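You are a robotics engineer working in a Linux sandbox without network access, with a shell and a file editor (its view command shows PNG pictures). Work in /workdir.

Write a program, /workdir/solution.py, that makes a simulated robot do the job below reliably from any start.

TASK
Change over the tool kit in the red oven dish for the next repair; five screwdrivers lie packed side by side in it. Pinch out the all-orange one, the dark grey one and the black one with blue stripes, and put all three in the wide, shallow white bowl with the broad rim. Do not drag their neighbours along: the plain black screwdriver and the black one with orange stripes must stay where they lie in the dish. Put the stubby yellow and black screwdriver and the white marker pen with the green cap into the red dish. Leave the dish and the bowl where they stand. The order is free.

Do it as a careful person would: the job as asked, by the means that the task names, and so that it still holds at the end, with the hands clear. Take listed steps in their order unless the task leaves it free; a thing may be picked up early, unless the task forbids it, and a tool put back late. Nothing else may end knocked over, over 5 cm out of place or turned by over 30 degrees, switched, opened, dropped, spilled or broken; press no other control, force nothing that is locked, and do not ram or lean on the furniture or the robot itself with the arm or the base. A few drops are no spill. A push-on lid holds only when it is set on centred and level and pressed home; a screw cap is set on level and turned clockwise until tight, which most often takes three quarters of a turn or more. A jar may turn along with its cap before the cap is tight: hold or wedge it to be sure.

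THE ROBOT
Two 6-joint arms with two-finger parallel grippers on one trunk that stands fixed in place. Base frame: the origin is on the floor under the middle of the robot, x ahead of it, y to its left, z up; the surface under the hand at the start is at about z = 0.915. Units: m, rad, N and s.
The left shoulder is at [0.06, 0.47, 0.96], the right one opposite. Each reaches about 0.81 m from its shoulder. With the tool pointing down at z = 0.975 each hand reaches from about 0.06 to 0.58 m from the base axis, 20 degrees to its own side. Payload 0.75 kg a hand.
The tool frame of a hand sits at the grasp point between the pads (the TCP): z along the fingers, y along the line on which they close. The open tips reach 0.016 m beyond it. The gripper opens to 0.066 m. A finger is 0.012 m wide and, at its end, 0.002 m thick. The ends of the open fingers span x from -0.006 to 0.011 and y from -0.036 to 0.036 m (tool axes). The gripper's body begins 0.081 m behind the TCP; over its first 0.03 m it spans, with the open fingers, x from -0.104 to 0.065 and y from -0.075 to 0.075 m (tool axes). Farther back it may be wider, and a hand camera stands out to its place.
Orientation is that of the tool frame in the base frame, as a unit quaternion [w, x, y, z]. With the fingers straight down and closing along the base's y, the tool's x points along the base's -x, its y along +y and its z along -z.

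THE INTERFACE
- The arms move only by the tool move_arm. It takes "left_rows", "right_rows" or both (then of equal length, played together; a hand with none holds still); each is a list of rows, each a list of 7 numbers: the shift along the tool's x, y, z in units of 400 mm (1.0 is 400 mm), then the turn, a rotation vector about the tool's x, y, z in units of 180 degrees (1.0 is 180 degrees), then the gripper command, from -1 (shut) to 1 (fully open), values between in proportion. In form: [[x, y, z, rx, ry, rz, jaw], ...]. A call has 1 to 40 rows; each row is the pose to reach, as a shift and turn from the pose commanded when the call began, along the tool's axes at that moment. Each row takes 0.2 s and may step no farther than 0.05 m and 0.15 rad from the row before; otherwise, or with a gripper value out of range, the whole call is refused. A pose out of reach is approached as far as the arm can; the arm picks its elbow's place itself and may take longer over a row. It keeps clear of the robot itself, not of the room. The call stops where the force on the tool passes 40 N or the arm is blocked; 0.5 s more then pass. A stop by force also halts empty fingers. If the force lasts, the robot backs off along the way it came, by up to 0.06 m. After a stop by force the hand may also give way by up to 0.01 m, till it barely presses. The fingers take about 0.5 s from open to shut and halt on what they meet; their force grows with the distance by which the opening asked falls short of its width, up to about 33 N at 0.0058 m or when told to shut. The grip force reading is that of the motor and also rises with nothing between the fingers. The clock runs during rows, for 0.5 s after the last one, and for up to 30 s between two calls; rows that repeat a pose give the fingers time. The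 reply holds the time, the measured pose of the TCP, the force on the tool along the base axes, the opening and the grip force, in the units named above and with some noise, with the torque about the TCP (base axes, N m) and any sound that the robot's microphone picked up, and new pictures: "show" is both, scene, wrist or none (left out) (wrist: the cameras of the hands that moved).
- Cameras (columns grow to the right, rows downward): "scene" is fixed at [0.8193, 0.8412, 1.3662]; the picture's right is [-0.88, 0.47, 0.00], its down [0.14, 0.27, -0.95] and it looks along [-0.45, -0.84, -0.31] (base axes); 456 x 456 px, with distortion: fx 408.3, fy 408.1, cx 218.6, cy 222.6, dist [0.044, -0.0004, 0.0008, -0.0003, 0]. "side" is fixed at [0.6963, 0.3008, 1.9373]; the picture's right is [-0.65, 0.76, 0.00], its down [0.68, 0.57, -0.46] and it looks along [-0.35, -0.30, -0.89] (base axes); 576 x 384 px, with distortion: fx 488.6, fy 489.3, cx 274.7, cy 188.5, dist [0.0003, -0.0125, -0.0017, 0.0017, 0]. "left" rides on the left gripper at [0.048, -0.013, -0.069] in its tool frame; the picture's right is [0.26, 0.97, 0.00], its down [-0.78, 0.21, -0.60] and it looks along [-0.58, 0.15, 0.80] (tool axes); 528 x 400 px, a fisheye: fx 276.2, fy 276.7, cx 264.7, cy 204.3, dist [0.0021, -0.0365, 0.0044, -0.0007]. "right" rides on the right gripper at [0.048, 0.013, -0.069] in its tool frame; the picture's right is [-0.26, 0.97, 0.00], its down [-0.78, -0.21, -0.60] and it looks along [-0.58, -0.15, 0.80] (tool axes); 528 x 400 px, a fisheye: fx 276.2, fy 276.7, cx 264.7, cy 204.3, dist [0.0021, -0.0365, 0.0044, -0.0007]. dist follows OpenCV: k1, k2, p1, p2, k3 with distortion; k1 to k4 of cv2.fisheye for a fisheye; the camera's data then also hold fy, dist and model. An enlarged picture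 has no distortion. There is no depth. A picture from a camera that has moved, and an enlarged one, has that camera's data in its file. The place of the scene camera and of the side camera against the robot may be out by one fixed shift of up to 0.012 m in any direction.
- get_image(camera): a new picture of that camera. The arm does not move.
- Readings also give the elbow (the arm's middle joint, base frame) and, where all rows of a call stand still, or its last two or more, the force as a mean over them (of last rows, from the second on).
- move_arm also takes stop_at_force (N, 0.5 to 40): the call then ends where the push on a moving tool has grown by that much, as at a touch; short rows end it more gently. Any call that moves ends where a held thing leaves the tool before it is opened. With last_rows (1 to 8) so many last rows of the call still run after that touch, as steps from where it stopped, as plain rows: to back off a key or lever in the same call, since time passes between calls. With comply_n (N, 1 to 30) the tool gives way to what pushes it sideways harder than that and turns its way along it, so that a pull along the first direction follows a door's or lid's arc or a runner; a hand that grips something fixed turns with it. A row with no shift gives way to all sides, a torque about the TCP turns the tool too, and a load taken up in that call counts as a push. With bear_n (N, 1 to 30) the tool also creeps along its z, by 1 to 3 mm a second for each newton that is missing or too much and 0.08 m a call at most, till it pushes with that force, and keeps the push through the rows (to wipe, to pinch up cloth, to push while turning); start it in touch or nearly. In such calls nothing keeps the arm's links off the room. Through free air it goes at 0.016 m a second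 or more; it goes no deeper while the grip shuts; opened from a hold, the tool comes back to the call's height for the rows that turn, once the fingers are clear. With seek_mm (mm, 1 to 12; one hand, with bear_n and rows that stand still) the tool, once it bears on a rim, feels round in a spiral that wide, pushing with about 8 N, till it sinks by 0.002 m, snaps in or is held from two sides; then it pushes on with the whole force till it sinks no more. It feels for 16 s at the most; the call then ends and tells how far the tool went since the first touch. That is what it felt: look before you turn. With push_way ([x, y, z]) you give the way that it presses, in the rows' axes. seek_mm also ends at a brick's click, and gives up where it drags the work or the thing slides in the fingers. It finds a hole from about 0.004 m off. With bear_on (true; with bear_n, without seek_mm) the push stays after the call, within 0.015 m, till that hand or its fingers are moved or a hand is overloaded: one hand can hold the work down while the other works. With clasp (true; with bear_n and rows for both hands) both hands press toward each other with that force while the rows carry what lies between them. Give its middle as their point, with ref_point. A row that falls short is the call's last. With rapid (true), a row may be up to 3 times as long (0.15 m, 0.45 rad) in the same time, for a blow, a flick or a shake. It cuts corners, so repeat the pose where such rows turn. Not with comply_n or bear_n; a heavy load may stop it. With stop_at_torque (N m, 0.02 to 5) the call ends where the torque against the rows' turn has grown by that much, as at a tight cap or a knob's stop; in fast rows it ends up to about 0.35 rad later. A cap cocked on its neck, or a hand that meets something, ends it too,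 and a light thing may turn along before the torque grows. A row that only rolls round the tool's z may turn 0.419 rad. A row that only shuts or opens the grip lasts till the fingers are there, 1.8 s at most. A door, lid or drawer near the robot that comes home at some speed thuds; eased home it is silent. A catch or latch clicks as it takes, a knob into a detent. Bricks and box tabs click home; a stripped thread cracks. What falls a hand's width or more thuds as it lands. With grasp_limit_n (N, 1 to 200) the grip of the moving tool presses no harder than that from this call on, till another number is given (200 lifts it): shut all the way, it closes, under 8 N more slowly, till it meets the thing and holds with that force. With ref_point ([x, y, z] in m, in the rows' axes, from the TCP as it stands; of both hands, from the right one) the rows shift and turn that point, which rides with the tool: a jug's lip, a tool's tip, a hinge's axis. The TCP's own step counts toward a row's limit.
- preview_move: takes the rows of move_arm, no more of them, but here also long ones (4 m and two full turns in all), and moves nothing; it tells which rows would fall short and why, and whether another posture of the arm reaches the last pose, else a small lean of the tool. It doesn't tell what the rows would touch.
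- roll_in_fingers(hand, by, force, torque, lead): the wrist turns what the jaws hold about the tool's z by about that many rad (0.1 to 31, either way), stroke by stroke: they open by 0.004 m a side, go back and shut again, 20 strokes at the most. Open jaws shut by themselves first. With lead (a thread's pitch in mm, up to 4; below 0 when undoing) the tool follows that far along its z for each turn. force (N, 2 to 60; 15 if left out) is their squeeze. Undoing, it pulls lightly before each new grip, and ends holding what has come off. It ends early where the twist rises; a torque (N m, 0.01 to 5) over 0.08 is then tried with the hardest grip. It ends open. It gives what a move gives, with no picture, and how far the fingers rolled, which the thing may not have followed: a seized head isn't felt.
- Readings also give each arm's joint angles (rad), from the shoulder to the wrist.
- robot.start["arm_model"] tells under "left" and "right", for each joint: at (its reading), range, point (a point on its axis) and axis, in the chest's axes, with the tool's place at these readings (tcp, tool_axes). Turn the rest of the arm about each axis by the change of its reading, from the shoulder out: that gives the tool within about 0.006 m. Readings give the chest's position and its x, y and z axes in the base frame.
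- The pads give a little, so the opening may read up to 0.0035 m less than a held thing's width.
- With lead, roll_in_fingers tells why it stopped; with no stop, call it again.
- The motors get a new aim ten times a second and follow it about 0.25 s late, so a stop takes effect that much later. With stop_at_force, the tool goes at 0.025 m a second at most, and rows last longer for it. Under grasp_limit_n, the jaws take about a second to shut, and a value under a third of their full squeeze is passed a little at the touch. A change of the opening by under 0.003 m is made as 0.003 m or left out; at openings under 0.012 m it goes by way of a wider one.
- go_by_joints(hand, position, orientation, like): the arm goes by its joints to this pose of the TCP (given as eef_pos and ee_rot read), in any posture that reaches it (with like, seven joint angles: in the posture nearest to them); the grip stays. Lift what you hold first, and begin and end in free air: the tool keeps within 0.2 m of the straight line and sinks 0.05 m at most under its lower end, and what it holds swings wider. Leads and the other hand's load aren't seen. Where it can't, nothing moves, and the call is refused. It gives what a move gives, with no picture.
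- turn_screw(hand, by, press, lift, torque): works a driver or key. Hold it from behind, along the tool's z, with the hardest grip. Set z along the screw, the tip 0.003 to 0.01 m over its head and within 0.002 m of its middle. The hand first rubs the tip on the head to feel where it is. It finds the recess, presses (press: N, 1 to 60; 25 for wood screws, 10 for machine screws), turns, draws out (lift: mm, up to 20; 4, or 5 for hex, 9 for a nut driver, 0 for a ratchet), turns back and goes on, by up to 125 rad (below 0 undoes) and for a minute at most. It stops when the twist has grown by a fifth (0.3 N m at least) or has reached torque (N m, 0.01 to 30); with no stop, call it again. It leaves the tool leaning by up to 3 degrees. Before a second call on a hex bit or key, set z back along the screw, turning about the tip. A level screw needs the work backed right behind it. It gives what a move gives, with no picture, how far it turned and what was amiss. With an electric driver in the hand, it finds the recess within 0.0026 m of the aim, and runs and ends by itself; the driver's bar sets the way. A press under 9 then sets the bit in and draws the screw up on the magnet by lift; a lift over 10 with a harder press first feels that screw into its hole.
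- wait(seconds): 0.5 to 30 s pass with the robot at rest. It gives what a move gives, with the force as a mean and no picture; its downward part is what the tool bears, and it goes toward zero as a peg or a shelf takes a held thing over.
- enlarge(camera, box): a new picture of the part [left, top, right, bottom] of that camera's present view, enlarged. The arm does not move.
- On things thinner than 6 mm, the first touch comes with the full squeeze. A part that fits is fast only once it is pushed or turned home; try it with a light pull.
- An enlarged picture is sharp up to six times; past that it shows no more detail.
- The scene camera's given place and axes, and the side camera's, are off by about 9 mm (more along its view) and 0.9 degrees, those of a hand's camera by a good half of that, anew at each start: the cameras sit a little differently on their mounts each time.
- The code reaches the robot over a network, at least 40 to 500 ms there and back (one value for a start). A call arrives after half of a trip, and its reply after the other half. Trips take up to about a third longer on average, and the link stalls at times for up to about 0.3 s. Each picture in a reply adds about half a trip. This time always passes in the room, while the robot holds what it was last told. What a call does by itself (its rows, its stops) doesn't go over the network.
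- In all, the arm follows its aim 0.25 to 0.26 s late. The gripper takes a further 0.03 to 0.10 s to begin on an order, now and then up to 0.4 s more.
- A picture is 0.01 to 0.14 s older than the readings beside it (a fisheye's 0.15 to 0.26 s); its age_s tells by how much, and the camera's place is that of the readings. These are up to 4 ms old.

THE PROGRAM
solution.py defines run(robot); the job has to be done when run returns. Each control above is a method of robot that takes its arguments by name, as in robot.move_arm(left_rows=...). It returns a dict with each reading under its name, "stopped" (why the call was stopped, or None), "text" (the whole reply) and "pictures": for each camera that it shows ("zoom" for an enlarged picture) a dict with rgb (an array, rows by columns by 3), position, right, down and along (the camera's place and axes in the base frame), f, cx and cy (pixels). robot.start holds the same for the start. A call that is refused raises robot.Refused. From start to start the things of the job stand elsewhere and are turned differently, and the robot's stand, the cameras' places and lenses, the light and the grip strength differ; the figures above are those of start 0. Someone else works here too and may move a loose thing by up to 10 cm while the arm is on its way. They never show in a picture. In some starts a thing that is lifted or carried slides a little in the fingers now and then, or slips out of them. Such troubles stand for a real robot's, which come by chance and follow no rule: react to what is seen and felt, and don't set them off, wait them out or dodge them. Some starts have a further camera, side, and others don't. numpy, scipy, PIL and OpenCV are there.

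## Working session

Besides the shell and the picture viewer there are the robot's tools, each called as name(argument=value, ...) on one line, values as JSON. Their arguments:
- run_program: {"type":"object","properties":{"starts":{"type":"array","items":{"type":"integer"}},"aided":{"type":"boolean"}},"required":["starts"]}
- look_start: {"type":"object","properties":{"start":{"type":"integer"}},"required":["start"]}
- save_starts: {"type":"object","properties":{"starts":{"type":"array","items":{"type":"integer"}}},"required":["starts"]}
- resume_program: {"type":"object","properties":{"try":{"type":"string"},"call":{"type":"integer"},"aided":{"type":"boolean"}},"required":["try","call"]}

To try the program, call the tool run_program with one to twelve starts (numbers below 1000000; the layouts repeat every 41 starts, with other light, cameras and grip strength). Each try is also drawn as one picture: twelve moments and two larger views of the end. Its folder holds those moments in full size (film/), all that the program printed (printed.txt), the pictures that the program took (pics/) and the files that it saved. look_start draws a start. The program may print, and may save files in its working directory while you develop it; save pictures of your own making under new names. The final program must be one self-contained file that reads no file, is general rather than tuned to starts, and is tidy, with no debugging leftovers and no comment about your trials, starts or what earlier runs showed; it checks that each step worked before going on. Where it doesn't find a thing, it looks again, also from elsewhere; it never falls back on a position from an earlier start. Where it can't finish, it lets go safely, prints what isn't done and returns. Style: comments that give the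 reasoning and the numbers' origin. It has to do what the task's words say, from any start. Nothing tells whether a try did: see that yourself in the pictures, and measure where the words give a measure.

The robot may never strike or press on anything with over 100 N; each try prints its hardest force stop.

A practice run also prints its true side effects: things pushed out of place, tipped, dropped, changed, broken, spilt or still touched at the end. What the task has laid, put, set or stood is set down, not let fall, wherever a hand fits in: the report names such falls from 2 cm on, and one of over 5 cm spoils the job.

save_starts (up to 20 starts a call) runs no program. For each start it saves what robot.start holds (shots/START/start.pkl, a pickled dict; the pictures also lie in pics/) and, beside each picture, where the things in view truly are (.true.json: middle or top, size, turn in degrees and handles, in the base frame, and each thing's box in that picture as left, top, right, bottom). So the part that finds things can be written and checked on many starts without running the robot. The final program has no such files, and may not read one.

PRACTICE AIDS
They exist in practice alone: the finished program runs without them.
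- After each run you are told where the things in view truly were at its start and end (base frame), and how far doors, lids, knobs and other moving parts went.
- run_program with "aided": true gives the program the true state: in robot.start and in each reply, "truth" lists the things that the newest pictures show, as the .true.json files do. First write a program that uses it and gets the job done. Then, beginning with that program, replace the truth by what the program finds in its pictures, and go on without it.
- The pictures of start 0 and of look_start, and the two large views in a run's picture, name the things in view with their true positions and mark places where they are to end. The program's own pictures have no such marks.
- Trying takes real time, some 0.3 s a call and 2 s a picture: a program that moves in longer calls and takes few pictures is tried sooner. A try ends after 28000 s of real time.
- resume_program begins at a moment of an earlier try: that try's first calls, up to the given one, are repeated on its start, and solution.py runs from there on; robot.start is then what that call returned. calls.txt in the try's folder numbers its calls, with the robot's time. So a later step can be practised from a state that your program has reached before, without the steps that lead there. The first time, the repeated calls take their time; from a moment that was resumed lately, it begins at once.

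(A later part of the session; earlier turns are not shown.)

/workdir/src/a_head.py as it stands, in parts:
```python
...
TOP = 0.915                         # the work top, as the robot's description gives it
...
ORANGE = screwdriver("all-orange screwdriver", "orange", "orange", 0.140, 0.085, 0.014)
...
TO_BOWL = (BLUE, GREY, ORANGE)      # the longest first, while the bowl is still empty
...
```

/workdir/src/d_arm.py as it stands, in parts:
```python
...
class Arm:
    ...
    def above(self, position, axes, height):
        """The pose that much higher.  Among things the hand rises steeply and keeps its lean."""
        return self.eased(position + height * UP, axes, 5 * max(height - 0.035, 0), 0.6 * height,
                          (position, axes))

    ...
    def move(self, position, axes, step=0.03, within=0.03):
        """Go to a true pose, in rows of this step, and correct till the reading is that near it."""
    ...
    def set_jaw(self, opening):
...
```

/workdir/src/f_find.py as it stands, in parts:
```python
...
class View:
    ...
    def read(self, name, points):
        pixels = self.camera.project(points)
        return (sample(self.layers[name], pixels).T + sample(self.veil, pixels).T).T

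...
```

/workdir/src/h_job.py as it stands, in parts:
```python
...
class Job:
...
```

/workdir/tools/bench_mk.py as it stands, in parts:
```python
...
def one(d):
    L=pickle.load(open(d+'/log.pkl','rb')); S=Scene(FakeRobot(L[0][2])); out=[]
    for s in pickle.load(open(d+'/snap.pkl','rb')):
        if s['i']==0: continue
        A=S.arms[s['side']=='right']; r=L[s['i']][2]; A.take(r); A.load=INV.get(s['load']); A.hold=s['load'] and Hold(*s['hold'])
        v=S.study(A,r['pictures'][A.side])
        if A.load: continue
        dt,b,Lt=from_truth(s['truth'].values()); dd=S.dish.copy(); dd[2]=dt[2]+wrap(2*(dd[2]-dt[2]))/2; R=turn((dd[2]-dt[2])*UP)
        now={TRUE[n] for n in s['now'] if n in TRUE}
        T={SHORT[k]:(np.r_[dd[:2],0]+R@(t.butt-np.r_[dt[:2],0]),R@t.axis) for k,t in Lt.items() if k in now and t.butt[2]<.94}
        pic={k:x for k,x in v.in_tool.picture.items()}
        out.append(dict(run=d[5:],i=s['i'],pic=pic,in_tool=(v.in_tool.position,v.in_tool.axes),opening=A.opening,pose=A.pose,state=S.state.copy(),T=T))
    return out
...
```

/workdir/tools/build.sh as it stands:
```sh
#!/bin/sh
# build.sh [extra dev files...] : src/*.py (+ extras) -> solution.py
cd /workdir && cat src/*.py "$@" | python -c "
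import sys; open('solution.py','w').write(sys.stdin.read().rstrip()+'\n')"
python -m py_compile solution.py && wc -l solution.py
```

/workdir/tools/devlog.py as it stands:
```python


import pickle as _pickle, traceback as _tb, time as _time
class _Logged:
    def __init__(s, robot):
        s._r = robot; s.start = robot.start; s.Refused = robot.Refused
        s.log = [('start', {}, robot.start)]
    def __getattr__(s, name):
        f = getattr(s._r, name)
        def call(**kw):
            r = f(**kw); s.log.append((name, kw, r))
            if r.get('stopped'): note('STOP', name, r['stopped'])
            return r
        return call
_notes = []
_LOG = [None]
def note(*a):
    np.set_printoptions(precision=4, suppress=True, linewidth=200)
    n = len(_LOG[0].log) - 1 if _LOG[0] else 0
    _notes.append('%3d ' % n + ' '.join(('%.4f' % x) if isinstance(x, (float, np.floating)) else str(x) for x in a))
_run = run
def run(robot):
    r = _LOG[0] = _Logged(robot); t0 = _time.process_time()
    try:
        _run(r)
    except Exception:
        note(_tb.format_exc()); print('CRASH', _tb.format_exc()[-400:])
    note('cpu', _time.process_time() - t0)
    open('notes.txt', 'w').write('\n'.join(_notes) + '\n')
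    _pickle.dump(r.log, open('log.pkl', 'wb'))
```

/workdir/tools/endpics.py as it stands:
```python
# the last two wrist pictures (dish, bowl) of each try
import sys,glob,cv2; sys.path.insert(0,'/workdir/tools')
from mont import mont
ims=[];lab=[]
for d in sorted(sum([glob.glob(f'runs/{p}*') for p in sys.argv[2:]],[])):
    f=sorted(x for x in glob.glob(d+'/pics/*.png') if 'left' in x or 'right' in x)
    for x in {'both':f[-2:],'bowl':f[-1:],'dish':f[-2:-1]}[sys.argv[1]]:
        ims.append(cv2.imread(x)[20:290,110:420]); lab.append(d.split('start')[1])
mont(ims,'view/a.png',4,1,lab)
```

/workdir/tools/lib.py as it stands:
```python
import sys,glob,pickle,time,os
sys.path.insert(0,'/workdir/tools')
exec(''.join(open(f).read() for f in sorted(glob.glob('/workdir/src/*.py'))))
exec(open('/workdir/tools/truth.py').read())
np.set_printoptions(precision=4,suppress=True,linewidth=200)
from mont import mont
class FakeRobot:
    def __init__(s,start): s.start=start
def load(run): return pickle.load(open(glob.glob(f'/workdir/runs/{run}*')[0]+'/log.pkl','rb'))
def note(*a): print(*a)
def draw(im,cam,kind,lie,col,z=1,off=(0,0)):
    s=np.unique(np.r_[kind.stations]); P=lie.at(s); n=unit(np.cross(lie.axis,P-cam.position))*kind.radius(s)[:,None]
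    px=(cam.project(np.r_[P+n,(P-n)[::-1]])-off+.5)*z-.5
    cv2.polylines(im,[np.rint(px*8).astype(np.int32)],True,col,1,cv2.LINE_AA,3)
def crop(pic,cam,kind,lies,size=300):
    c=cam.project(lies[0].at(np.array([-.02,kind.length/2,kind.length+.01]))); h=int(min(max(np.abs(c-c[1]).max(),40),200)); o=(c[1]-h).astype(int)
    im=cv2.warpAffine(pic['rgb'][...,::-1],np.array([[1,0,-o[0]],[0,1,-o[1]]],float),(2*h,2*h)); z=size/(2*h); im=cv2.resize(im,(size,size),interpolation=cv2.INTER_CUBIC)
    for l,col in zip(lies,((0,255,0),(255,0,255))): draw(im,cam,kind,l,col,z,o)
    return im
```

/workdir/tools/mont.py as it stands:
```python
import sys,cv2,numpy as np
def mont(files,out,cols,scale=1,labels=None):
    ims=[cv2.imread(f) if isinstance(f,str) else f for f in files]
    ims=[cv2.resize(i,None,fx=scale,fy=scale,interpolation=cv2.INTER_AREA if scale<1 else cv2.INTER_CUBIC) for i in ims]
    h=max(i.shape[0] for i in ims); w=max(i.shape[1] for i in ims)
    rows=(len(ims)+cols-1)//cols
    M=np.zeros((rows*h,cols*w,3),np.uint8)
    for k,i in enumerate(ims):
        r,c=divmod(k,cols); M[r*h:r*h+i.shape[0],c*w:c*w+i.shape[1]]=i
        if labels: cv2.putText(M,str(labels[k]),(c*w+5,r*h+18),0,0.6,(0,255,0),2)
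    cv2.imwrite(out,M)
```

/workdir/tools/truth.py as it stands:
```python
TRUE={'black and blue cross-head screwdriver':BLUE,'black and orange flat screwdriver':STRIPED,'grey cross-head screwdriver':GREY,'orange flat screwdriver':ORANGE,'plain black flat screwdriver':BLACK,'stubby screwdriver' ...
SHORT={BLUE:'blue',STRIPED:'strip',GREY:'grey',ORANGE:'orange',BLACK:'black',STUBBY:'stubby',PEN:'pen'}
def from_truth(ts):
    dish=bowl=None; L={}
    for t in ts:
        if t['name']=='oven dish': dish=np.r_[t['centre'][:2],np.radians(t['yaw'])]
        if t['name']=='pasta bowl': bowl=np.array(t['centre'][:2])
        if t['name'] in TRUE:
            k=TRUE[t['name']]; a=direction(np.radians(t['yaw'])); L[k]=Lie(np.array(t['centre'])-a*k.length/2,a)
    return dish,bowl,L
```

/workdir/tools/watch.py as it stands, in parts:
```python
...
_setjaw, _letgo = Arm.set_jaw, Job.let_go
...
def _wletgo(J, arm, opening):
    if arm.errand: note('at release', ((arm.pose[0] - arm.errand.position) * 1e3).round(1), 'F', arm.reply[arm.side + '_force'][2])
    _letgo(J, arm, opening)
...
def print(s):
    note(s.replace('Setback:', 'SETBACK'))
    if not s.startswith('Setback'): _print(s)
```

View /workdir/view/a.png

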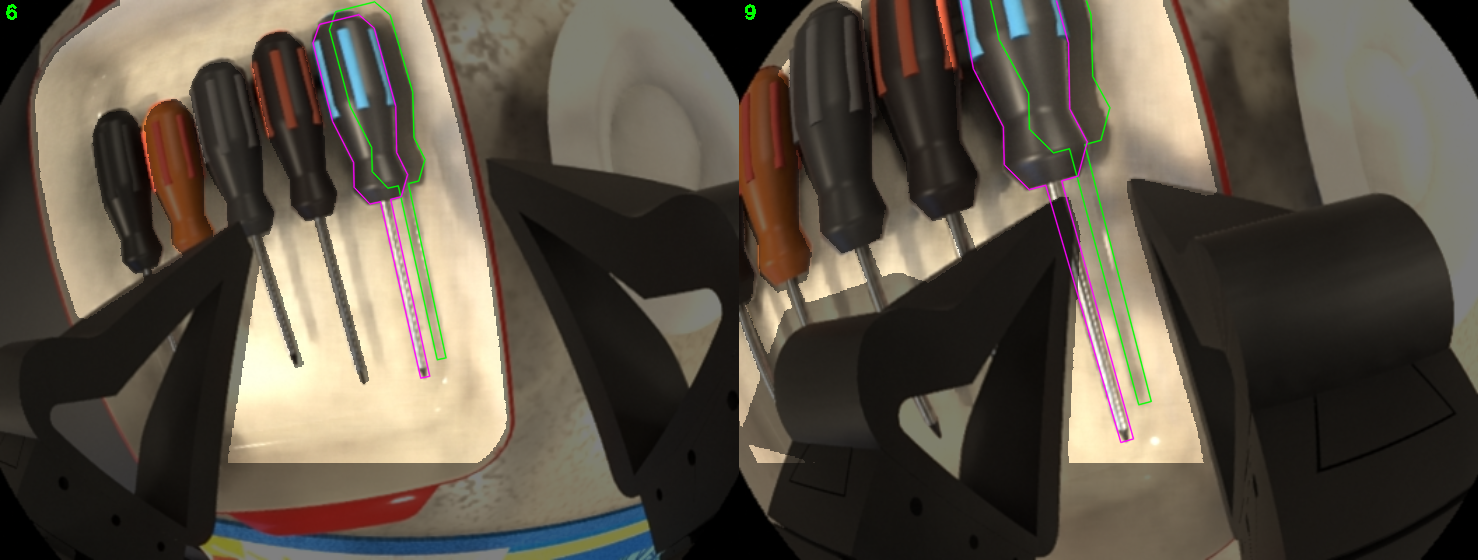

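```bash
cd /workdir && time python tools/bench_mk.py 019 020 021 022 && time python tools/bench.py; cat tools/bench_show.py
```

```text
862
blue   near 156 lost 0 across [ 1.   2.4  5.  10.9] >5: 2 along [-1.7  1.5  4.8] z [-3.3 -2.1 -0.7] head [1.8 9.7] score [0.4  0.56]
blue   far  142 lost 0 across [ 2.7  3.7  9.2 12.4] >5: 2 along [-3.8 -0.8  5.5] z [-3.2 -2.1 -0.2] head [1.4 8.2] score [0.42 0.69]
grey   near 298 lost 0 across [0.8 2.3 3.2 6.9] >5: 1 along [-2.4  0.7  2.9] z [-2.5 -1.1  0.6] head [1.5 7.6] score [0.36 0.54]
grey   far  124 lost 0 across [ 1.3  2.2 12.2 15.9] >5: 2 along [-2.9  0.8  8.4] z [-2.6 -2.  -0. ] head [1.5 7. ] score [0.42 0.57]
orange near 424 lost 2 across [0.8 2.9 4.4 6.1] >5: 1 along [-4.4 -0.3  2.7] z [-2.8 -0.4  0.6] head [2.5 4.5] score [0.46 0.63]
orange far  122 lost 0 across [0.9 1.8 5.1 5.5] >5: 2 along [-4.1 -0.5  6.8] z [-2.4 -1.9 -0.3] head [1.9 3.2] score [0.48 0.66]
stubby near 184 lost 0 across [1.2 3.9 5.5 5.8] >5: 6 along [-3.1 -0.   4.2] z [-3.1 -2.5 -0.1] head [1.5 4.4] score [0.69 0.93]
stubby far  292 lost 2 across [ 1.2  3.6  8.5 14.3] >5: 9 along [-3.7  0.4  9.6] z [-2.8 -2.1 -0.1] head [ 2.8 14.9] score [0.48 0.9 ]
pen    near 160 lost 0 across [1.6 6.  8.4 8.8] >5: 29 along [-11.5  -2.1   5.3] z [-1.2  0.5  2.5] head [1.  1.8] score [0.66 0.81]
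pen    far  104 lost 0 across [1.4 4.5 7.4 7.5] >5: 7 along [-7.4 -0.9 18. ] z [-0.5  0.   0.8] head [2.4 3.8] score [0.58 0.87]
[('9_212', 7, 'grey', -7), ('0_228', 6, 'grey', 15), ('0_228', 6, 'grey', 16), ('0_233', 12, 'orange', -6), ('1_245', 5, 'blue', 12), ('1_245', 5, 'blue', 12), ('2_233', 6, 'orange', 6), ('2_233', 11, 'blue', 6), ('2_240', 6, 'blue', 11)]
exec(open('/workdir/tools/bench.py').read().split("if __name__")[0])
R=pickle.load(open('/tmp/RB.pkl','rb')); names=sys.argv[1].split(','); ims=[]; lab=[]; done=set()
for r in sorted([r for r in R if r[2] in names and r[7]>0],key=lambda r:-abs(r[4])):
    if (r[-1],r[2]) in done or len(ims)>=int(sys.argv[2]): continue
    done.add((r[-1],r[2])); b=B[r[-1]]; v,S=setup(b); k=INV[r[2]]; t=S.lies[k]; P=PATTERNS[k]; ves=S.vessel_at(t.at(P.middle))
    al=S.zone(v,ves).without_things(S.rivals(k,False)); side=np.cross(UP,t.axis)
    m=P.measure(al,S.support(k,ves),Lie(t.butt+r[3]*.005*side,t.axis)); q=P.refine(al,t,.002)
    for n,l in(('meas',m),('true',q)):
        f,s=P.evidence(al,l.butt[None],l.axis[None]); print(r[0],r[1],r[2],n,round((l.at(k.grips[0][0])-t.at(k.grips[0][0]))@side*1e3),f[:,0].round(2),s[:,0].round(2),P.score(al,l.butt[None],l.axis[None]).round(3),'shade %.2f'%P.shade(al,l))
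    ims.append(crop(b['pic'],v.camera,k,[m,t],400)); lab.append('%s %d'%(r[0][9:],r[1]))
mont(ims,'view/a.png',4,1,lab)
real	0m53.415s
user	1m40.465s
sys	0m2.578s

real	2m31.500s
user	4m54.268s
sys	0m4.811s
```

```bash
cd /workdir && cat > tools/letgo.py <<'E'


# practice only: the program itself lets go of one long screwdriver once, to exercise the recovery
_rise = Job.rise
_dropped = []
def _wrise(J, arm):
    seed = int(abs(J.arms[0].robot.start['right_eef_pos'][0]) * 1e4 + abs(J.arms[0].robot.start['right_eef_pos'][2]) * 1e4)
    kind, height = TO_BOWL[seed % 3], (0.05, 0.08, 0.11)[seed // 3 % 3]
    if arm.load is kind and not _dropped:
        _dropped.append(kind); note('LETGO', SHORT[kind], height)
        p, a = arm.pose
        arm.move(*arm.above(p, a, 0.035), step=0.012); arm.move(*arm.above(p, a, height))
        arm.set_jaw(arm.opening + 0.014); arm.errand = None; _setjaw(arm, 0)
    _rise(J, arm)
Job.rise = _wrise
E
tools/build.sh tools/truth.py tools/watch.py tools/letgo.py tools/devlog.py
```

```text
1890 solution.py
```

run_program(starts=[246,247,248,249,250,251], aided=true)

```text
start 246: the program ran to its end; ended at 335 s after 162 calls; force stops 0; side effects: none; picture: runs/023_start246/film.png
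truly, at the start (base frame, m): grey cross-head screwdriver middle [0.432, -0.07, 0.936], turned -90.0 degrees; pasta bowl middle [0.67, -0.08, 0.937], turned -90.0 degrees; black and blue cross-head screwdriver middle [0.5, -0.08, 0.937], turned -90.0 degrees; orange flat screwdriver middle [0.397, -0.065, 0.935], turned -90.0 degrees; stubby screwdriver middle [0.589, -0.304, 0.931], turned 156.0 degrees; oven dish middle [0.43, -0.08, 0.945], turned -90.0 degrees; marker pen middle [0.357, 0.218, 0.924], turned 66.0 degrees; plain black flat screwdriver middle [0.362, -0.07, 0.936], turned -90.0 degrees; black and orange flat screwdriver middle [0.466, -0.078, 0.935], turned -90.0 degrees; multimeter dial middle [0.629, 0.22, 0.95], turned to -60.0 degrees (shut -60.0, open 60.0); red probe middle [0.639, 0.145, 0.921], turned -180.0 degrees
truly, at the end (base frame, m): grey cross-head screwdriver middle [0.628, -0.118, 0.953], turned -106.0 degrees; pasta bowl middle [0.67, -0.081, 0.937], turned -91.0 degrees; black and blue cross-head screwdriver middle [0.654, -0.141, 0.955], turned -107.0 degrees; orange flat screwdriver middle [0.629, -0.077, 0.97], turned -115.0 degrees; stubby screwdriver middle [0.423, -0.139, 0.935], turned -91.0 degrees; oven dish middle [0.43, -0.08, 0.945], turned -90.0 degrees; marker pen middle [0.431, -0.031, 0.93], turned -74.0 degrees; long cross-head screwdriver middle [0.578, 0.563, 0.928], turned -87.0 degrees
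truly, parts that move: multimeter dial turns from -60 (shut) to 60 (open) degrees: -60 at the start, -60 to -60 on the way, -60 at the end; centre right drawer slides from 0 (shut) to 420 (open) mm: 0 at the start, 0 to 0 on the way, 0 at the end; centre left drawer slides from 0 (shut) to 420 (open) mm: 0 at the start, 0 to 0 on the way, 0 at the end

start 247: the program ran to its end; ended at 309 s after 160 calls; force stops 0; side effects: none; picture: runs/023_start247/film.png
truly, at the start (base frame, m): grey cross-head screwdriver middle [0.382, -0.02, 0.936], turned -90.0 degrees; pasta bowl middle [0.62, -0.03, 0.937], turned -90.0 degrees; black and blue cross-head screwdriver middle [0.45, -0.03, 0.937], turned -90.0 degrees; orange flat screwdriver middle [0.347, -0.015, 0.935], turned -90.0 degrees; stubby screwdriver middle [0.548, -0.272, 0.931], turned -163.0 degrees; oven dish middle [0.38, -0.03, 0.945], turned -90.0 degrees; marker pen middle [0.377, 0.315, 0.924], turned 47.0 degrees; plain black flat screwdriver middle [0.312, -0.02, 0.936], turned -90.0 degrees; black and orange flat screwdriver middle [0.416, -0.028, 0.935], turned -90.0 degrees; multimeter dial middle [0.579, 0.27, 0.95], turned to -60.0 degrees (shut -60.0, open 60.0); red probe middle [0.589, 0.195, 0.921], turned -180.0 degrees; multimeter middle [0.6, 0.27, 0.93], turned -90.0 degrees; centre right drawer middle [0.437, -0.191, 0.752], slid to 0.0 (shut 0.0, open 0.42)
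truly, at the end (base frame, m): grey cross-head screwdriver middle [0.642, -0.084, 0.953], turned -100.0 degrees; pasta bowl middle [0.62, -0.032, 0.937], turned -92.0 degrees; black and blue cross-head screwdriver middle [0.61, -0.082, 0.954], turned -101.0 degrees; orange flat screwdriver middle [0.586, -0.056, 0.949], turned -101.0 degrees; stubby screwdriver middle [0.358, -0.094, 0.935], turned -91.0 degrees; oven dish middle [0.38, -0.03, 0.945], turned -90.0 degrees; marker pen middle [0.379, 0.027, 0.93], turned 105.0 degrees; multimeter dial middle [0.579, 0.27, 0.95], turned to -60.0 degrees (shut -60.0, open 60.0); black probe middle [0.589, 0.345, 0.921], turned 180.0 degrees; long cross-head screwdriver middle [0.528, 0.613, 0.928], turned -87.0 degrees; multimeter middle [0.6, 0.27, 0.93], turned -90.0 degrees; probe thermometer middle [0.575, 0.605, 0.923], turned -90.0 degrees
truly, parts that move: multimeter dial turns from -60 (shut) to 60 (open) degrees: -60 at the start, -60 to -60 on the way, -60 at the end; centre right drawer slides from 0 (shut) to 420 (open) mm: 0 at the start, 0 to 0 on the way, 0 at the end

start 248: the program ran to its end; ended at 330 s after 152 calls; force stops 0; side effects: none; picture: runs/023_start248/film.png
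truly, at the start (base frame, m): grey cross-head screwdriver middle [0.382, -0.07, 0.936], turned -90.0 degrees; pasta bowl middle [0.63, -0.078, 0.937], turned 173.0 degrees; black and blue cross-head screwdriver middle [0.45, -0.08, 0.937], turned -90.0 degrees; orange flat screwdriver middle [0.347, -0.065, 0.935], turned -90.0 degrees; stubby screwdriver middle [0.625, -0.257, 0.931], turned 42.0 degrees; oven dish middle [0.38, -0.08, 0.945], turned -90.0 degrees; marker pen middle [0.399, 0.136, 0.924], turned 171.0 degrees; plain black flat screwdriver middle [0.312, -0.07, 0.936], turned -90.0 degrees; black and orange flat screwdriver middle [0.416, -0.078, 0.935], turned -90.0 degrees; long cross-head screwdriver middle [0.528, 0.563, 0.928], turned -87.0 degrees; probe thermometer middle [0.575, 0.555, 0.923], turned -90.0 degrees; black probe middle [0.589, 0.295, 0.921], turned 180.0 degrees; multimeter dial middle [0.579, 0.22, 0.95], turned to -60.0 degrees (shut -60.0, open 60.0)
truly, at the end (base frame, m): grey cross-head screwdriver middle [0.583, -0.091, 0.952], turned 163.0 degrees; pasta bowl middle [0.63, -0.078, 0.937], turned 173.0 degrees; black and blue cross-head screwdriver middle [0.584, -0.06, 0.953], turned 163.0 degrees; orange flat screwdriver middle [0.604, -0.035, 0.95], turned 164.0 degrees; stubby screwdriver middle [0.362, -0.144, 0.935], turned -75.0 degrees; oven dish middle [0.38, -0.08, 0.945], turned -90.0 degrees; marker pen middle [0.381, -0.03, 0.93], turned 90.0 degrees; multimeter dial middle [0.579, 0.22, 0.95], turned to -60.0 degrees (shut -60.0, open 60.0); black probe middle [0.589, 0.295, 0.921], turned 180.0 degrees; multimeter middle [0.6, 0.22, 0.93], turned -90.0 degrees
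truly, parts that move: multimeter dial turns from -60 (shut) to 60 (open) degrees: -60 at the start, -60 to -60 on the way, -60 at the end; centre right drawer slides from 0 (shut) to 420 (open) mm: 0 at the start, 0 to 0 on the way, 0 at the end

start 249: the program ran to its end; ended at 276 s after 139 calls; force stops 0; side effects: none; picture: runs/023_start249/film.png
truly, at the start (base frame, m): grey cross-head screwdriver middle [0.432, -0.07, 0.936], turned -90.0 degrees; pasta bowl middle [0.67, -0.08, 0.937], turned -90.0 degrees; black and blue cross-head screwdriver middle [0.5, -0.08, 0.937], turned -90.0 degrees; orange flat screwdriver middle [0.397, -0.065, 0.935], turned -90.0 degrees; stubby screwdriver middle [0.672, -0.263, 0.931], turned -46.0 degrees; oven dish middle [0.43, -0.08, 0.945], turned -90.0 degrees; marker pen middle [0.336, 0.26, 0.924], turned -156.0 degrees; plain black flat screwdriver middle [0.362, -0.07, 0.936], turned -90.0 degrees; black and orange flat screwdriver middle [0.466, -0.078, 0.935], turned -90.0 degrees; multimeter dial middle [0.629, 0.22, 0.95], turned to -60.0 degrees (shut -60.0, open 60.0); red probe middle [0.639, 0.145, 0.921], turned -180.0 degrees
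truly, at the end (base frame, m): grey cross-head screwdriver middle [0.647, -0.112, 0.951], turned -121.0 degrees; pasta bowl middle [0.67, -0.081, 0.937], turned -92.0 degrees; black and blue cross-head screwdriver middle [0.662, -0.145, 0.956], turned -121.0 degrees; orange flat screwdriver middle [0.628, -0.091, 0.95], turned -121.0 degrees; stubby screwdriver middle [0.408, -0.139, 0.935], turned -75.0 degrees; oven dish middle [0.43, -0.08, 0.945], turned -90.0 degrees; marker pen middle [0.419, -0.033, 0.93], turned 105.0 degrees
truly, parts that move: multimeter dial turns from -60 (shut) to 60 (open) degrees: -60 at the start, -60 to -60 on the way, -60 at the end; centre right drawer slides from 0 (shut) to 420 (open) mm: 0 at the start, 0 to 0 on the way, 0 at the end; centre left drawer slides from 0 (shut) to 420 (open) mm: 0 at the start, 0 to 0 on the way, 0 at the end; outer right drawer slides from 0 (shut) to 420 (open) mm: 0 at the start, 0 to 0 on the way, 0 at the end

start 250: the program ran to its end; ended at 330 s after 153 calls; force stops 0; side effects: none; picture: runs/023_start250/film.png
truly, at the start (base frame, m): grey cross-head screwdriver middle [0.382, -0.07, 0.936], turned -90.0 degrees; pasta bowl middle [0.649, -0.069, 0.937], turned 179.0 degrees; black and blue cross-head screwdriver middle [0.45, -0.08, 0.937], turned -90.0 degrees; orange flat screwdriver middle [0.347, -0.065, 0.935], turned -90.0 degrees; stubby screwdriver middle [0.644, -0.27, 0.931], turned -101.0 degrees; oven dish middle [0.38, -0.08, 0.945], turned -90.0 degrees; marker pen middle [0.412, 0.139, 0.924], turned 11.0 degrees; plain black flat screwdriver middle [0.312, -0.07, 0.936], turned -90.0 degrees; black and orange flat screwdriver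 middle [0.416, -0.078, 0.935], turned -90.0 degrees; long cross-head screwdriver middle [0.528, 0.563, 0.928], turned -87.0 degrees; probe thermometer middle [0.575, 0.555, 0.923], turned -90.0 degrees; black probe middle [0.589, 0.295, 0.921], turned 180.0 degrees; multimeter dial middle [0.579, 0.22, 0.95], turned to -60.0 degrees (shut -60.0, open 60.0); multimeter middle [0.6, 0.22, 0.93], turned -90.0 degrees
truly, at the end (base frame, m): grey cross-head screwdriver middle [0.607, -0.083, 0.951], turned 175.0 degrees; pasta bowl middle [0.649, -0.069, 0.937], turned 179.0 degrees; black and blue cross-head screwdriver middle [0.601, -0.052, 0.954], turned 174.0 degrees; orange flat screwdriver middle [0.61, -0.111, 0.954], turned 177.0 degrees; stubby screwdriver middle [0.359, -0.138, 0.935], turned 105.0 degrees; oven dish middle [0.38, -0.08, 0.945], turned -90.0 degrees; marker pen middle [0.385, -0.034, 0.93], turned 90.0 degrees; long cross-head screwdriver middle [0.528, 0.563, 0.928], turned -87.0 degrees; multimeter dial middle [0.579, 0.22, 0.95], turned to -60.0 degrees (shut -60.0, open 60.0); black probe middle [0.589, 0.295, 0.921], turned 180.0 degrees; probe thermometer middle [0.575, 0.555, 0.923], turned -90.0 degrees; multimeter middle [0.6, 0.22, 0.93], turned -90.0 degrees
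truly, parts that move: multimeter dial turns from -60 (shut) to 60 (open) degrees: -60 at the start, -60 to -60 on the way, -60 at the end; centre right drawer slides from 0 (shut) to 420 (open) mm: 0 at the start, 0 to 0 on the way, 0 at the end

start 251: the program ran to its end; ended at 317 s after 141 calls; force stops 0; side effects: none; picture: runs/023_start251/film.png
truly, at the start (base frame, m): grey cross-head screwdriver middle [0.382, -0.02, 0.936], turned -90.0 degrees; pasta bowl middle [0.659, -0.043, 0.937], turned -177.0 degrees; black and blue cross-head screwdriver middle [0.45, -0.03, 0.937], turned -90.0 degrees; orange flat screwdriver middle [0.347, -0.015, 0.935], turned -90.0 degrees; stubby screwdriver middle [0.482, -0.251, 0.931], turned 179.0 degrees; oven dish middle [0.38, -0.03, 0.945], turned -90.0 degrees; marker pen middle [0.387, 0.29, 0.924], turned -164.0 degrees; plain black flat screwdriver middle [0.312, -0.02, 0.936], turned -90.0 degrees; black and orange flat screwdriver middle [0.416, -0.028, 0.935], turned -90.0 degrees; multimeter dial middle [0.579, 0.27, 0.95], turned to -60.0 degrees (shut -60.0, open 60.0); red probe middle [0.589, 0.195, 0.921], turned -180.0 degrees; multimeter middle [0.6, 0.27, 0.93], turned -90.0 degrees; centre right drawer middle [0.437, -0.191, 0.752], slid to 0.0 (shut 0.0, open 0.42)
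truly, at the end (base frame, m): grey cross-head screwdriver middle [0.637, -0.075, 0.951], turned -108.0 degrees; pasta bowl middle [0.659, -0.043, 0.937], turned -177.0 degrees; black and blue cross-head screwdriver middle [0.661, -0.098, 0.954], turned -108.0 degrees; orange flat screwdriver middle [0.612, -0.062, 0.952], turned -108.0 degrees; stubby screwdriver middle [0.361, -0.091, 0.935], turned -105.0 degrees; oven dish middle [0.38, -0.03, 0.945], turned -90.0 degrees; marker pen middle [0.367, 0.016, 0.93], turned 60.0 degrees; multimeter dial middle [0.579, 0.27, 0.95], turned to -60.0 degrees (shut -60.0, open 60.0); black probe middle [0.589, 0.345, 0.921], turned 180.0 degrees; long cross-head screwdriver middle [0.528, 0.613, 0.928], turned -87.0 degrees; multimeter middle [0.6, 0.27, 0.93], turned -90.0 degrees
truly, parts that move: multimeter dial turns from -60 (shut) to 60 (open) degrees: -60 at the start, -60 to -60 on the way, -60 at the end; centre right drawer slides from 0 (shut) to 420 (open) mm: 0 at the start, 0 to 0 on the way, 0 at the end
```

```bash
cd /workdir && grep -H LETGO runs/023*/notes.txt; python tools/rep.py 023; python tools/endpics.py both 023
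```

```text
runs/023_start246/notes.txt: 31 LETGO blue 0.0800
runs/023_start247/notes.txt: 51 LETGO grey 0.0800
runs/023_start248/notes.txt: 43 LETGO grey 0.0800
runs/023_start249/notes.txt: 36 LETGO grey 0.0800
runs/023_start250/notes.txt: 22 LETGO blue 0.0500
runs/023_start251/notes.txt: 17 LETGO blue 0.0500
023_start246 163 looks 36 <blue r4> 35:!black screwdriver with blue stripes slipped <blue r12> 56:r[1 1 6] <grey r1> <orange r1> 101:r[2 -1 5] <stubby r1> <pen l2> 150:r[0 1 5]
023_start247 161 looks 35 <blue r4> <grey r1> 55:!dark grey screwdriver slipped out. <grey r1> 73:inhand -20.6 [-20.1 0. 34.3] <orange r1> <stubby r0> <pen l2> 146:HELD[9 2 -2] 150:r[0 0 7]
023_start248 153 looks 32 <blue r5> <grey r1> 47:!dark grey screwdriver slipped out. <grey r1> <orange r4> <stubby r1> <pen l5>
023_start249 140 looks 28 <blue r5> 18:inhand 0.000 [6.3 0. 0.2] <grey r1> 40:!dark grey screwdriver slipped out. <grey r1> <orange r3> <stubby r13> <pen l2>
023_start250 154 looks 32 <blue r5> 26:!black screwdriver with blue stripes slipped <blue r8> <grey r1> <orange r3> <stubby r7> <pen l1>
023_start251 142 looks 30 <blue r3> 21:!black screwdriver with blue stripes slipped <blue r2> <grey r4> <orange r1> <stubby r0> <pen l1>
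```

View /workdir/view/a.png

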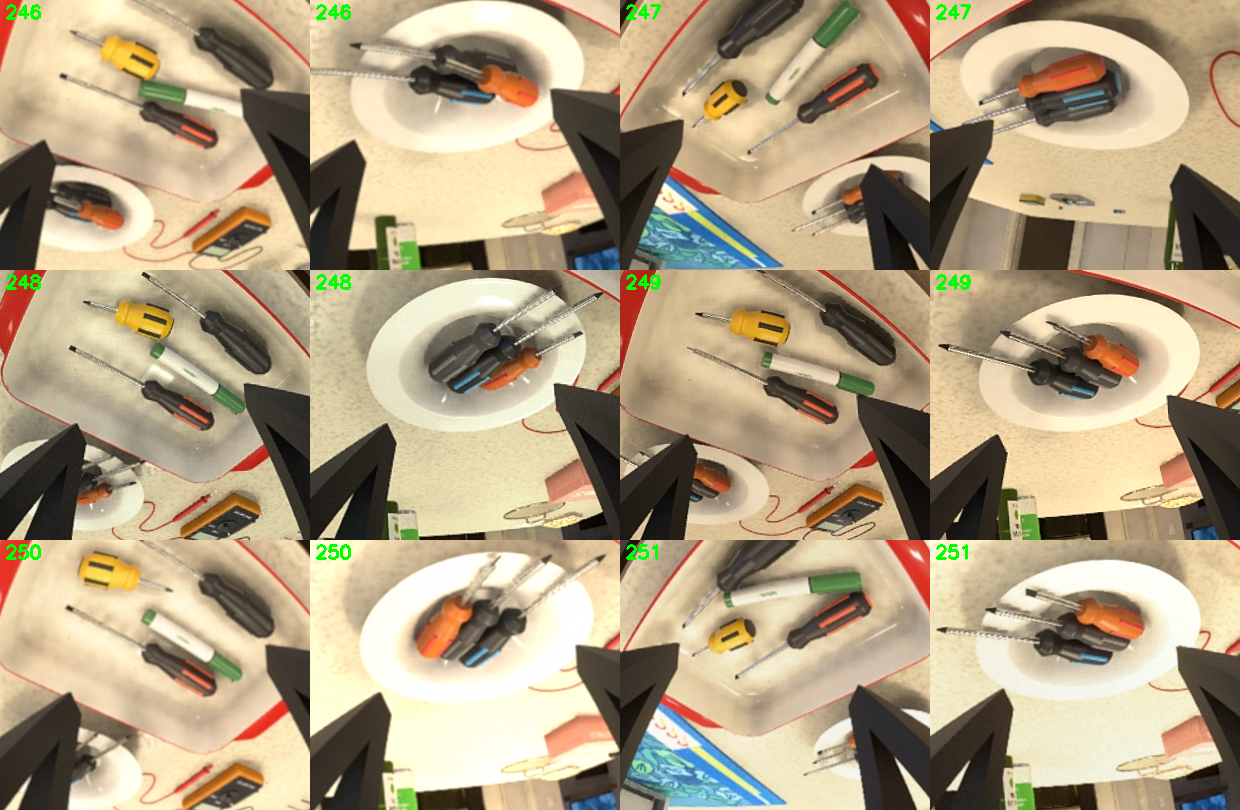

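```bash
cd /workdir && cat > tools/ends.py <<'E'
exec(open('/workdir/tools/lib.py').read())
R=[]
for f in sorted(sum([glob.glob(f'runs/{p}*/log.pkl') for p in sys.argv[1:]],[])):
    d=os.path.dirname(f); L=pickle.load(open(f,'rb')); T={}
    for m,kw,r in L:
        T.update({t['name']:t for t in r.get('truth') or []})
    if not T: continue
    b=np.array(T['pasta bowl']['centre']); row=[]
    for k in TO_BOWL:
        t=[t for n,t in T.items() if TRUE.get(n) is k][0]; c=np.array(t['centre'])
        row.append((round(1e3*(c[2]-TOP)),round(1e3*np.linalg.norm((c-b)[:2]))))
    R.append((max(r[0] for r in row),d[5:],row))
for r in sorted(R)[::-1][:16]: print(*r)
print(len(R),np.percentile([r[0] for r in R],[10,50,75,90]),'max radius',max(x[1] for r in R for x in r[2]))
print([t for n,t in T.items() if n=='pasta bowl' or TRUE.get(n) is ORANGE])
E
python tools/ends.py 016 017 019 020 021 022 023
```

```text
56 019_start216 [(38, 51), (37, 50), (56, 41)]
55 023_start246 [(40, 62), (38, 56), (55, 41)]
55 020_start223 [(46, 68), (38, 57), (55, 38)]
55 019_start224 [(39, 50), (37, 49), (55, 21)]
55 016_start30 [(39, 55), (38, 55), (55, 21)]
53 020_start234 [(39, 52), (38, 54), (53, 41)]
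47 021_start231 [(40, 60), (38, 56), (47, 56)]
44 021_start243 [(39, 53), (38, 51), (44, 47)]
44 020_start229 [(41, 67), (38, 56), (44, 62)]
44 016_start112 [(39, 52), (37, 51), (44, 53)]
43 022_start26 [(41, 66), (37, 49), (43, 61)]
43 019_start227 [(39, 53), (37, 47), (43, 44)]
42 021_start236 [(39, 51), (37, 47), (42, 59)]
42 020_start232 [(39, 52), (37, 51), (42, 61)]
42 016_start108 [(39, 57), (37, 45), (42, 43)]
41 023_start249 [(41, 64), (36, 39), (35, 43)]
58 [39.   39.   41.75 48.8 ] max radius 68
[{'name': 'pasta bowl', 'centre': [0.659, -0.043, 0.937], 'size': [0.23, 0.226, 0.045], 'yaw': -177.0, 'tilt': 0, 'foot_top_z': [0.915, 0.96]}, {'name': 'orange flat screwdriver', 'centre': [0.612, -0.062, 0.952], 'size': [0.14, 0.024, 0.028], 'yaw': -108.0, 'tilt': 20, 'foot_top_z': [0.923, 0.981]}]
```

```bash
cd /workdir && cat > /tmp/pile.py <<'E'
exec(open('/workdir/tools/lib.py').read())
ims=[];lab=[]
for run in sys.argv[1:]:
    L=load(run); N=open(glob.glob(f'runs/{run}*')[0]+'/notes.txt').read().split('\n')
    j=[j for j,l in enumerate(N) if '== plan orange' in l][-1]; j2=[k for k in range(j,len(N)) if 'at release' in N[k]][0]
    print(run); 
    for l in N[j:j2+4]:
        if any(w in l for w in ('plan','release','inhand','HELD','SETB')): print('   ',l[:40] + ' .. '+l[l.index('bowl['):] if 'HELD' in l else l[:150])
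    i=int(N[j2].split()[0]); pics=[k for k,l in enumerate(L) if l[2].get('pictures')]
    a=[k for k in pics if k<i][-1]; b=[k for k in pics if k>i][0]
    for k in (a,i,i+1,b):
        print('   ',k,[(SHORT[TRUE[t['name']]],t['centre'],t['yaw'],t['tilt']) for t in L[k][2].get('truth') or [] if TRUE.get(t['name']) in TO_BOWL])
    for k in (a,b): ims.append(list(L[k][2]['pictures'].values())[0]['rgb'][...,::-1].copy()); lab.append(f'{run[9:]} {k}')
mont(ims,'view/a.png',4,.7,lab)
E
python /tmp/pile.py 019_start216 023_start246 020_start223 019_start224 020_start234 021_start231
```

```text
019_start216
     46 == plan orange right 4.2056 [-0.97  0.   -0.26] [0.101 0.    0.038] [ 0.    0.33 -0.95] [1.25 0.23 1.11 2.23]
     56 release 24.9781 [ 0.6217 -0.1195  0.979 ] [ 0.53  0.2  -0.83] [ 0.63 -0.22  1.    2.36]
     58 look r z=1.099 err=[41 21 27  5  0   .. bowl[-2 -1] blue 0.56[-1 -2  0] strip 0.94[-1  0  0] HELD[-1  0 -1] slope -3 tilt 4
     58 inhand 0 -1.7189 [-1.4  0.   4.3]
     58 release 25.0399 [ 0.6211 -0.1191  0.9801] [ 0.53  0.23 -0.82] [ 0.63 -0.2   0.99  2.36]
     61 at release [ 1.2 -1.4  1. ] F -3.3000
     67 == plan stubby right 3.1517 [ 0.91 -0.    0.42] [-0.015  0.    -0.002] [ 0.29  0.11 -0.95] [ 0.86 -0.06  1.16 -2.76]
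    58 [('grey', [0.628, -0.111, 0.952], -112.0, 24), ('blue', [0.653, -0.13, 0.953], -113.0, 32), ('orange', [0.552, -0.095, 1.093], -102.0, 4)]
    61 [('grey', [0.628, -0.111, 0.952], -112.0, 24), ('blue', [0.653, -0.13, 0.953], -113.0, 32), ('orange', [0.629, -0.086, 0.976], -103.0, 4)]
    62 [('grey', [0.628, -0.111, 0.952], -112.0, 24), ('blue', [0.653, -0.13, 0.953], -113.0, 32), ('orange', [0.628, -0.082, 0.971], -107.0, 19)]
    67 [('grey', [0.628, -0.111, 0.952], -112.0, 24), ('blue', [0.653, -0.13, 0.953], -113.0, 32), ('orange', [0.628, -0.082, 0.971], -107.0, 19)]
023_start246
     85 == plan orange right 1.4513 [-0.94  0.   -0.34] [0.099 0.    0.042] [ 0.    0.34 -0.94] [1.3  0.35 1.06 2.19]
     96 release 23.4696 [ 0.6143 -0.1098  0.973 ] [ 0.57  0.19 -0.8 ] [ 0.67 -0.19  0.95  2.58]
     98 look r z=1.096 err=[-37 -40  44   1  .. bowl[ 0 -2] blue 0.29[ 0  1 -1] strip 0.62[-1  0 -1] HELD[ 0  1 -1] slope -3 tilt 4
     98 inhand 0 0.0000 [ 0.6  0.  -0.3]
     98 release 23.3833 [ 0.6144 -0.1103  0.9726] [ 0.57  0.19 -0.8 ] [ 0.68 -0.2   0.94  2.59]
    101 at release [ 1.8 -0.7  5. ] F 7.0000
    107 == plan stubby right 0.6012 [-0.97  0.   -0.26] [0.024 0.    0.012] [ 0.23 -0.11 -0.97] [ 0.77 -0.16  1.32 -2.28]
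    98 [('grey', [0.628, -0.117, 0.953], -107.0, 32), ('blue', [0.654, -0.141, 0.955], -107.0, 90), ('orange', [0.544, -0.092, 1.098], -110.0, 4)]
    101 [('grey', [0.628, -0.117, 0.953], -107.0, 32), ('blue', [0.654, -0.141, 0.955], -107.0, 90), ('orange', [0.628, -0.078, 0.975], -110.0, 5)]
    102 [('grey', [0.628, -0.117, 0.953], -106.0, 32), ('blue', [0.654, -0.141, 0.955], -107.0, 90), ('orange', [0.624, -0.075, 0.967], -117.0, 11)]
    107 [('grey', [0.628, -0.118, 0.953], -106.0, 32), ('blue', [0.654, -0.141, 0.955], -107.0, 90), ('orange', [0.629, -0.077, 0.97], -115.0, 31)]
020_start223
     63 == plan orange right 5.2628 [-0.97  0.   -0.26] [0.101 0.    0.038] [-0.01  0.33 -0.95] [1.26 0.34 1.09 2.1 ]
     76 release 17.9316 [ 0.6195 -0.1323  0.9736] [ 0.34  0.48 -0.8 ] [ 0.63  0.39  1.02 -2.76]
     80 look r z=1.103 err=[-54  -8  -1  -3  .. bowl[ 0 -2] stubby 0.69[-1  1 -3] HELD[ 0  1 -3] slope -5 tilt 58
     80 inhand 0 0.0000 [ 1.5  0.  -1.7]
     80 release 17.8511 [ 0.6187 -0.1311  0.9718] [ 0.34  0.48 -0.8 ] [ 0.63  0.4   1.   -2.76]
     83 at release [-1.1  3.   2.4] F 5.7000
     89 == plan stubby right 7.0932 [ 0.91 -0.    0.42] [-0.015  0.     0.002] [ 0.35  0.23 -0.91] [ 0.75  0.16  1.08 -2.59]
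    80 [('grey', [0.624, -0.046, 0.953], 169.0, 90), ('blue', [0.602, -0.086, 0.961], 165.0, 33), ('orange', [0.616, -0.192, 1.095], -178.0, 58)]
    83 [('grey', [0.624, -0.046, 0.953], 169.0, 90), ('blue', [0.602, -0.086, 0.961], 165.0, 33), ('orange', [0.655, -0.115, 0.973], -178.0, 58)]
    84 [('grey', [0.624, -0.046, 0.953], 169.0, 90), ('blue', [0.602, -0.085, 0.961], 165.0, 33), ('orange', [0.661, -0.123, 0.969], -169.0, 97)]
    89 [('grey', [0.624, -0.046, 0.953], 169.0, 90), ('blue', [0.602, -0.085, 0.961], 165.0, 33), ('orange', [0.66, -0.116, 0.97], -176.0, 95)]
019_start224
     48 == plan orange right 4.2056 [-0.97  0.   -0.26] [0.101 0.    0.038] [ 0.02  0.32 -0.95] [1.33 0.18 1.03 2.27]
     58 release 24.6741 [ 0.6445 -0.1388  0.978 ] [ 0.48  0.23 -0.85] [ 0.57 -0.06  0.97  1.97]
     60 look r z=1.096 err=[ 36  74 -60   4  .. bowl[ 0 -1] strip 0.73[ 0 -1  0] HELD[-1  1 -2] slope -0 tilt 58
     60 inhand 0 0.0000 [-1.   0.  -0.3]
     60 release 26.8085 [ 0.6447 -0.1379  0.9781] [ 0.48  0.3  -0.82] [ 0.58 -0.    0.94  1.96]
     63 at release [-0.2  1.9  2.9] F -4.3000
     68 == plan stubby right 0.6183 [-0.91  0.   -0.42] [0.023 0.    0.016] [ 0.2   0.51 -0.84] [0.84 0.51 1.14 1.85]
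    60 [('grey', [0.635, -0.115, 0.952], -104.0, 32), ('blue', [0.664, -0.13, 0.954], -105.0, 32), ('orange', [0.578, -0.121, 1.085], -91.0, 58)]
    63 [('grey', [0.635, -0.115, 0.952], -104.0, 32), ('blue', [0.664, -0.13, 0.954], -105.0, 32), ('orange', [0.648, -0.099, 0.976], -92.0, 58)]
    64 [('grey', [0.636, -0.115, 0.952], -105.0, 32), ('blue', [0.664, -0.13, 0.954], -105.0, 32), ('orange', [0.649, -0.082, 0.97], -91.0, 87)]
    68 [('grey', [0.636, -0.115, 0.952], -105.0, 32), ('blue', [0.664, -0.13, 0.954], -105.0, 32), ('orange', [0.649, -0.082, 0.97], -91.0, 87)]
020_start234
     46 == plan orange right 4.2056 [-0.97  0.   -0.26] [0.101 0.    0.038] [ 0.02  0.32 -0.95] [1.52 0.37 0.99 2.13]
     56 release 22.7462 [ 0.6204 -0.1845  0.9769] [ 0.4   0.42 -0.82] [ 0.81  0.32  0.96 -2.58]
     60 look r z=1.099 err=[-59 -33  40  -1  .. bowl[-1 -1] stubby 0.43[-2  3 -2] HELD[0 4 0] slope -3 tilt 3
     60 inhand 0 0.5730 [-1.6  0.  -1.5]
     60 release 22.9001 [ 0.6225 -0.1843  0.9771] [ 0.39  0.42 -0.82] [ 0.81  0.35  0.95 -2.6 ]
     63 at release [ 0.6 -2.4 -0.6] F 5.2000
     69 == plan stubby right 5.1719 [ 0.91 -0.    0.42] [-0.015  0.    -0.002] [ 0.35 -0.06 -0.93] [ 0.65 -0.12  1.23 -1.99]
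    60 [('grey', [0.623, -0.147, 0.953], 152.0, 32), ('blue', [0.634, -0.113, 0.954], 148.0, 32), ('orange', [0.611, -0.243, 1.09], 172.0, 3)]
    63 [('grey', [0.623, -0.147, 0.953], 152.0, 32), ('blue', [0.634, -0.113, 0.954], 148.0, 32), ('orange', [0.658, -0.18, 0.971], 172.0, 4)]
    64 [('grey', [0.623, -0.147, 0.953], 152.0, 32), ('blue', [0.634, -0.113, 0.954], 148.0, 32), ('orange', [0.659, -0.184, 0.967], -180.0, 26)]
    69 [('grey', [0.623, -0.147, 0.953], 152.0, 32), ('blue', [0.634, -0.113, 0.954], 148.0, 32), ('orange', [0.659, -0.18, 0.968], 176.0, 27)]
021_start231
     69 == plan orange left 8.2162 [-0.94  0.   -0.34] [0.099 0.    0.045] [ 0.1   0.35 -0.93] [0.59 0.26 1.83 0.52]
     81 release 29.1314 [0.6609 0.1498 0.9763] [ 0.63 -0.14 -0.77] [ 0.58  0.24  0.9  -2.64]
     84 look l z=1.097 err=[ 6  5 21 -3 -1   .. bowl[-1 -2] HELD[ 3  2 -4] slope -7 tilt 14
     84 inhand 0 0.0000 [-1.9  0.  -0.7]
     84 release 30.4855 [0.6626 0.1479 0.9765] [ 0.63 -0.14 -0.77] [ 0.52  0.23  0.93 -2.63]
     88 at release [-1.   0.5 -6.8] F 2.3000
     94 == plan stubby right 11.5483 [-1.    0.   -0.09] [0.075 0.    0.017] [ 0.31  0.28 -0.91] [ 0.7   0.08  1.08 -1.97]
    84 [('grey', [0.634, 0.094, 0.953], -177.0, 32), ('blue', [0.623, 0.06, 0.955], -177.0, 32), ('orange', [0.597, 0.134, 1.097], 120.0, 14)]
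    88 [('grey', [0.634, 0.094, 0.953], -177.0, 32), ('blue', [0.623, 0.06, 0.955], -177.0, 32), ('orange', [0.686, 0.118, 0.969], 120.0, 10)]
    89 [('grey', [0.634, 0.094, 0.953], -177.0, 32), ('blue', [0.623, 0.06, 0.955], -177.0, 32), ('orange', [0.701, 0.12, 0.962], 132.0, 20)]
    94 [('grey', [0.634, 0.094, 0.953], -177.0, 32), ('blue', [0.623, 0.06, 0.955], -177.0, 32), ('orange', [0.7, 0.12, 0.962], 134.0, 19)]
```

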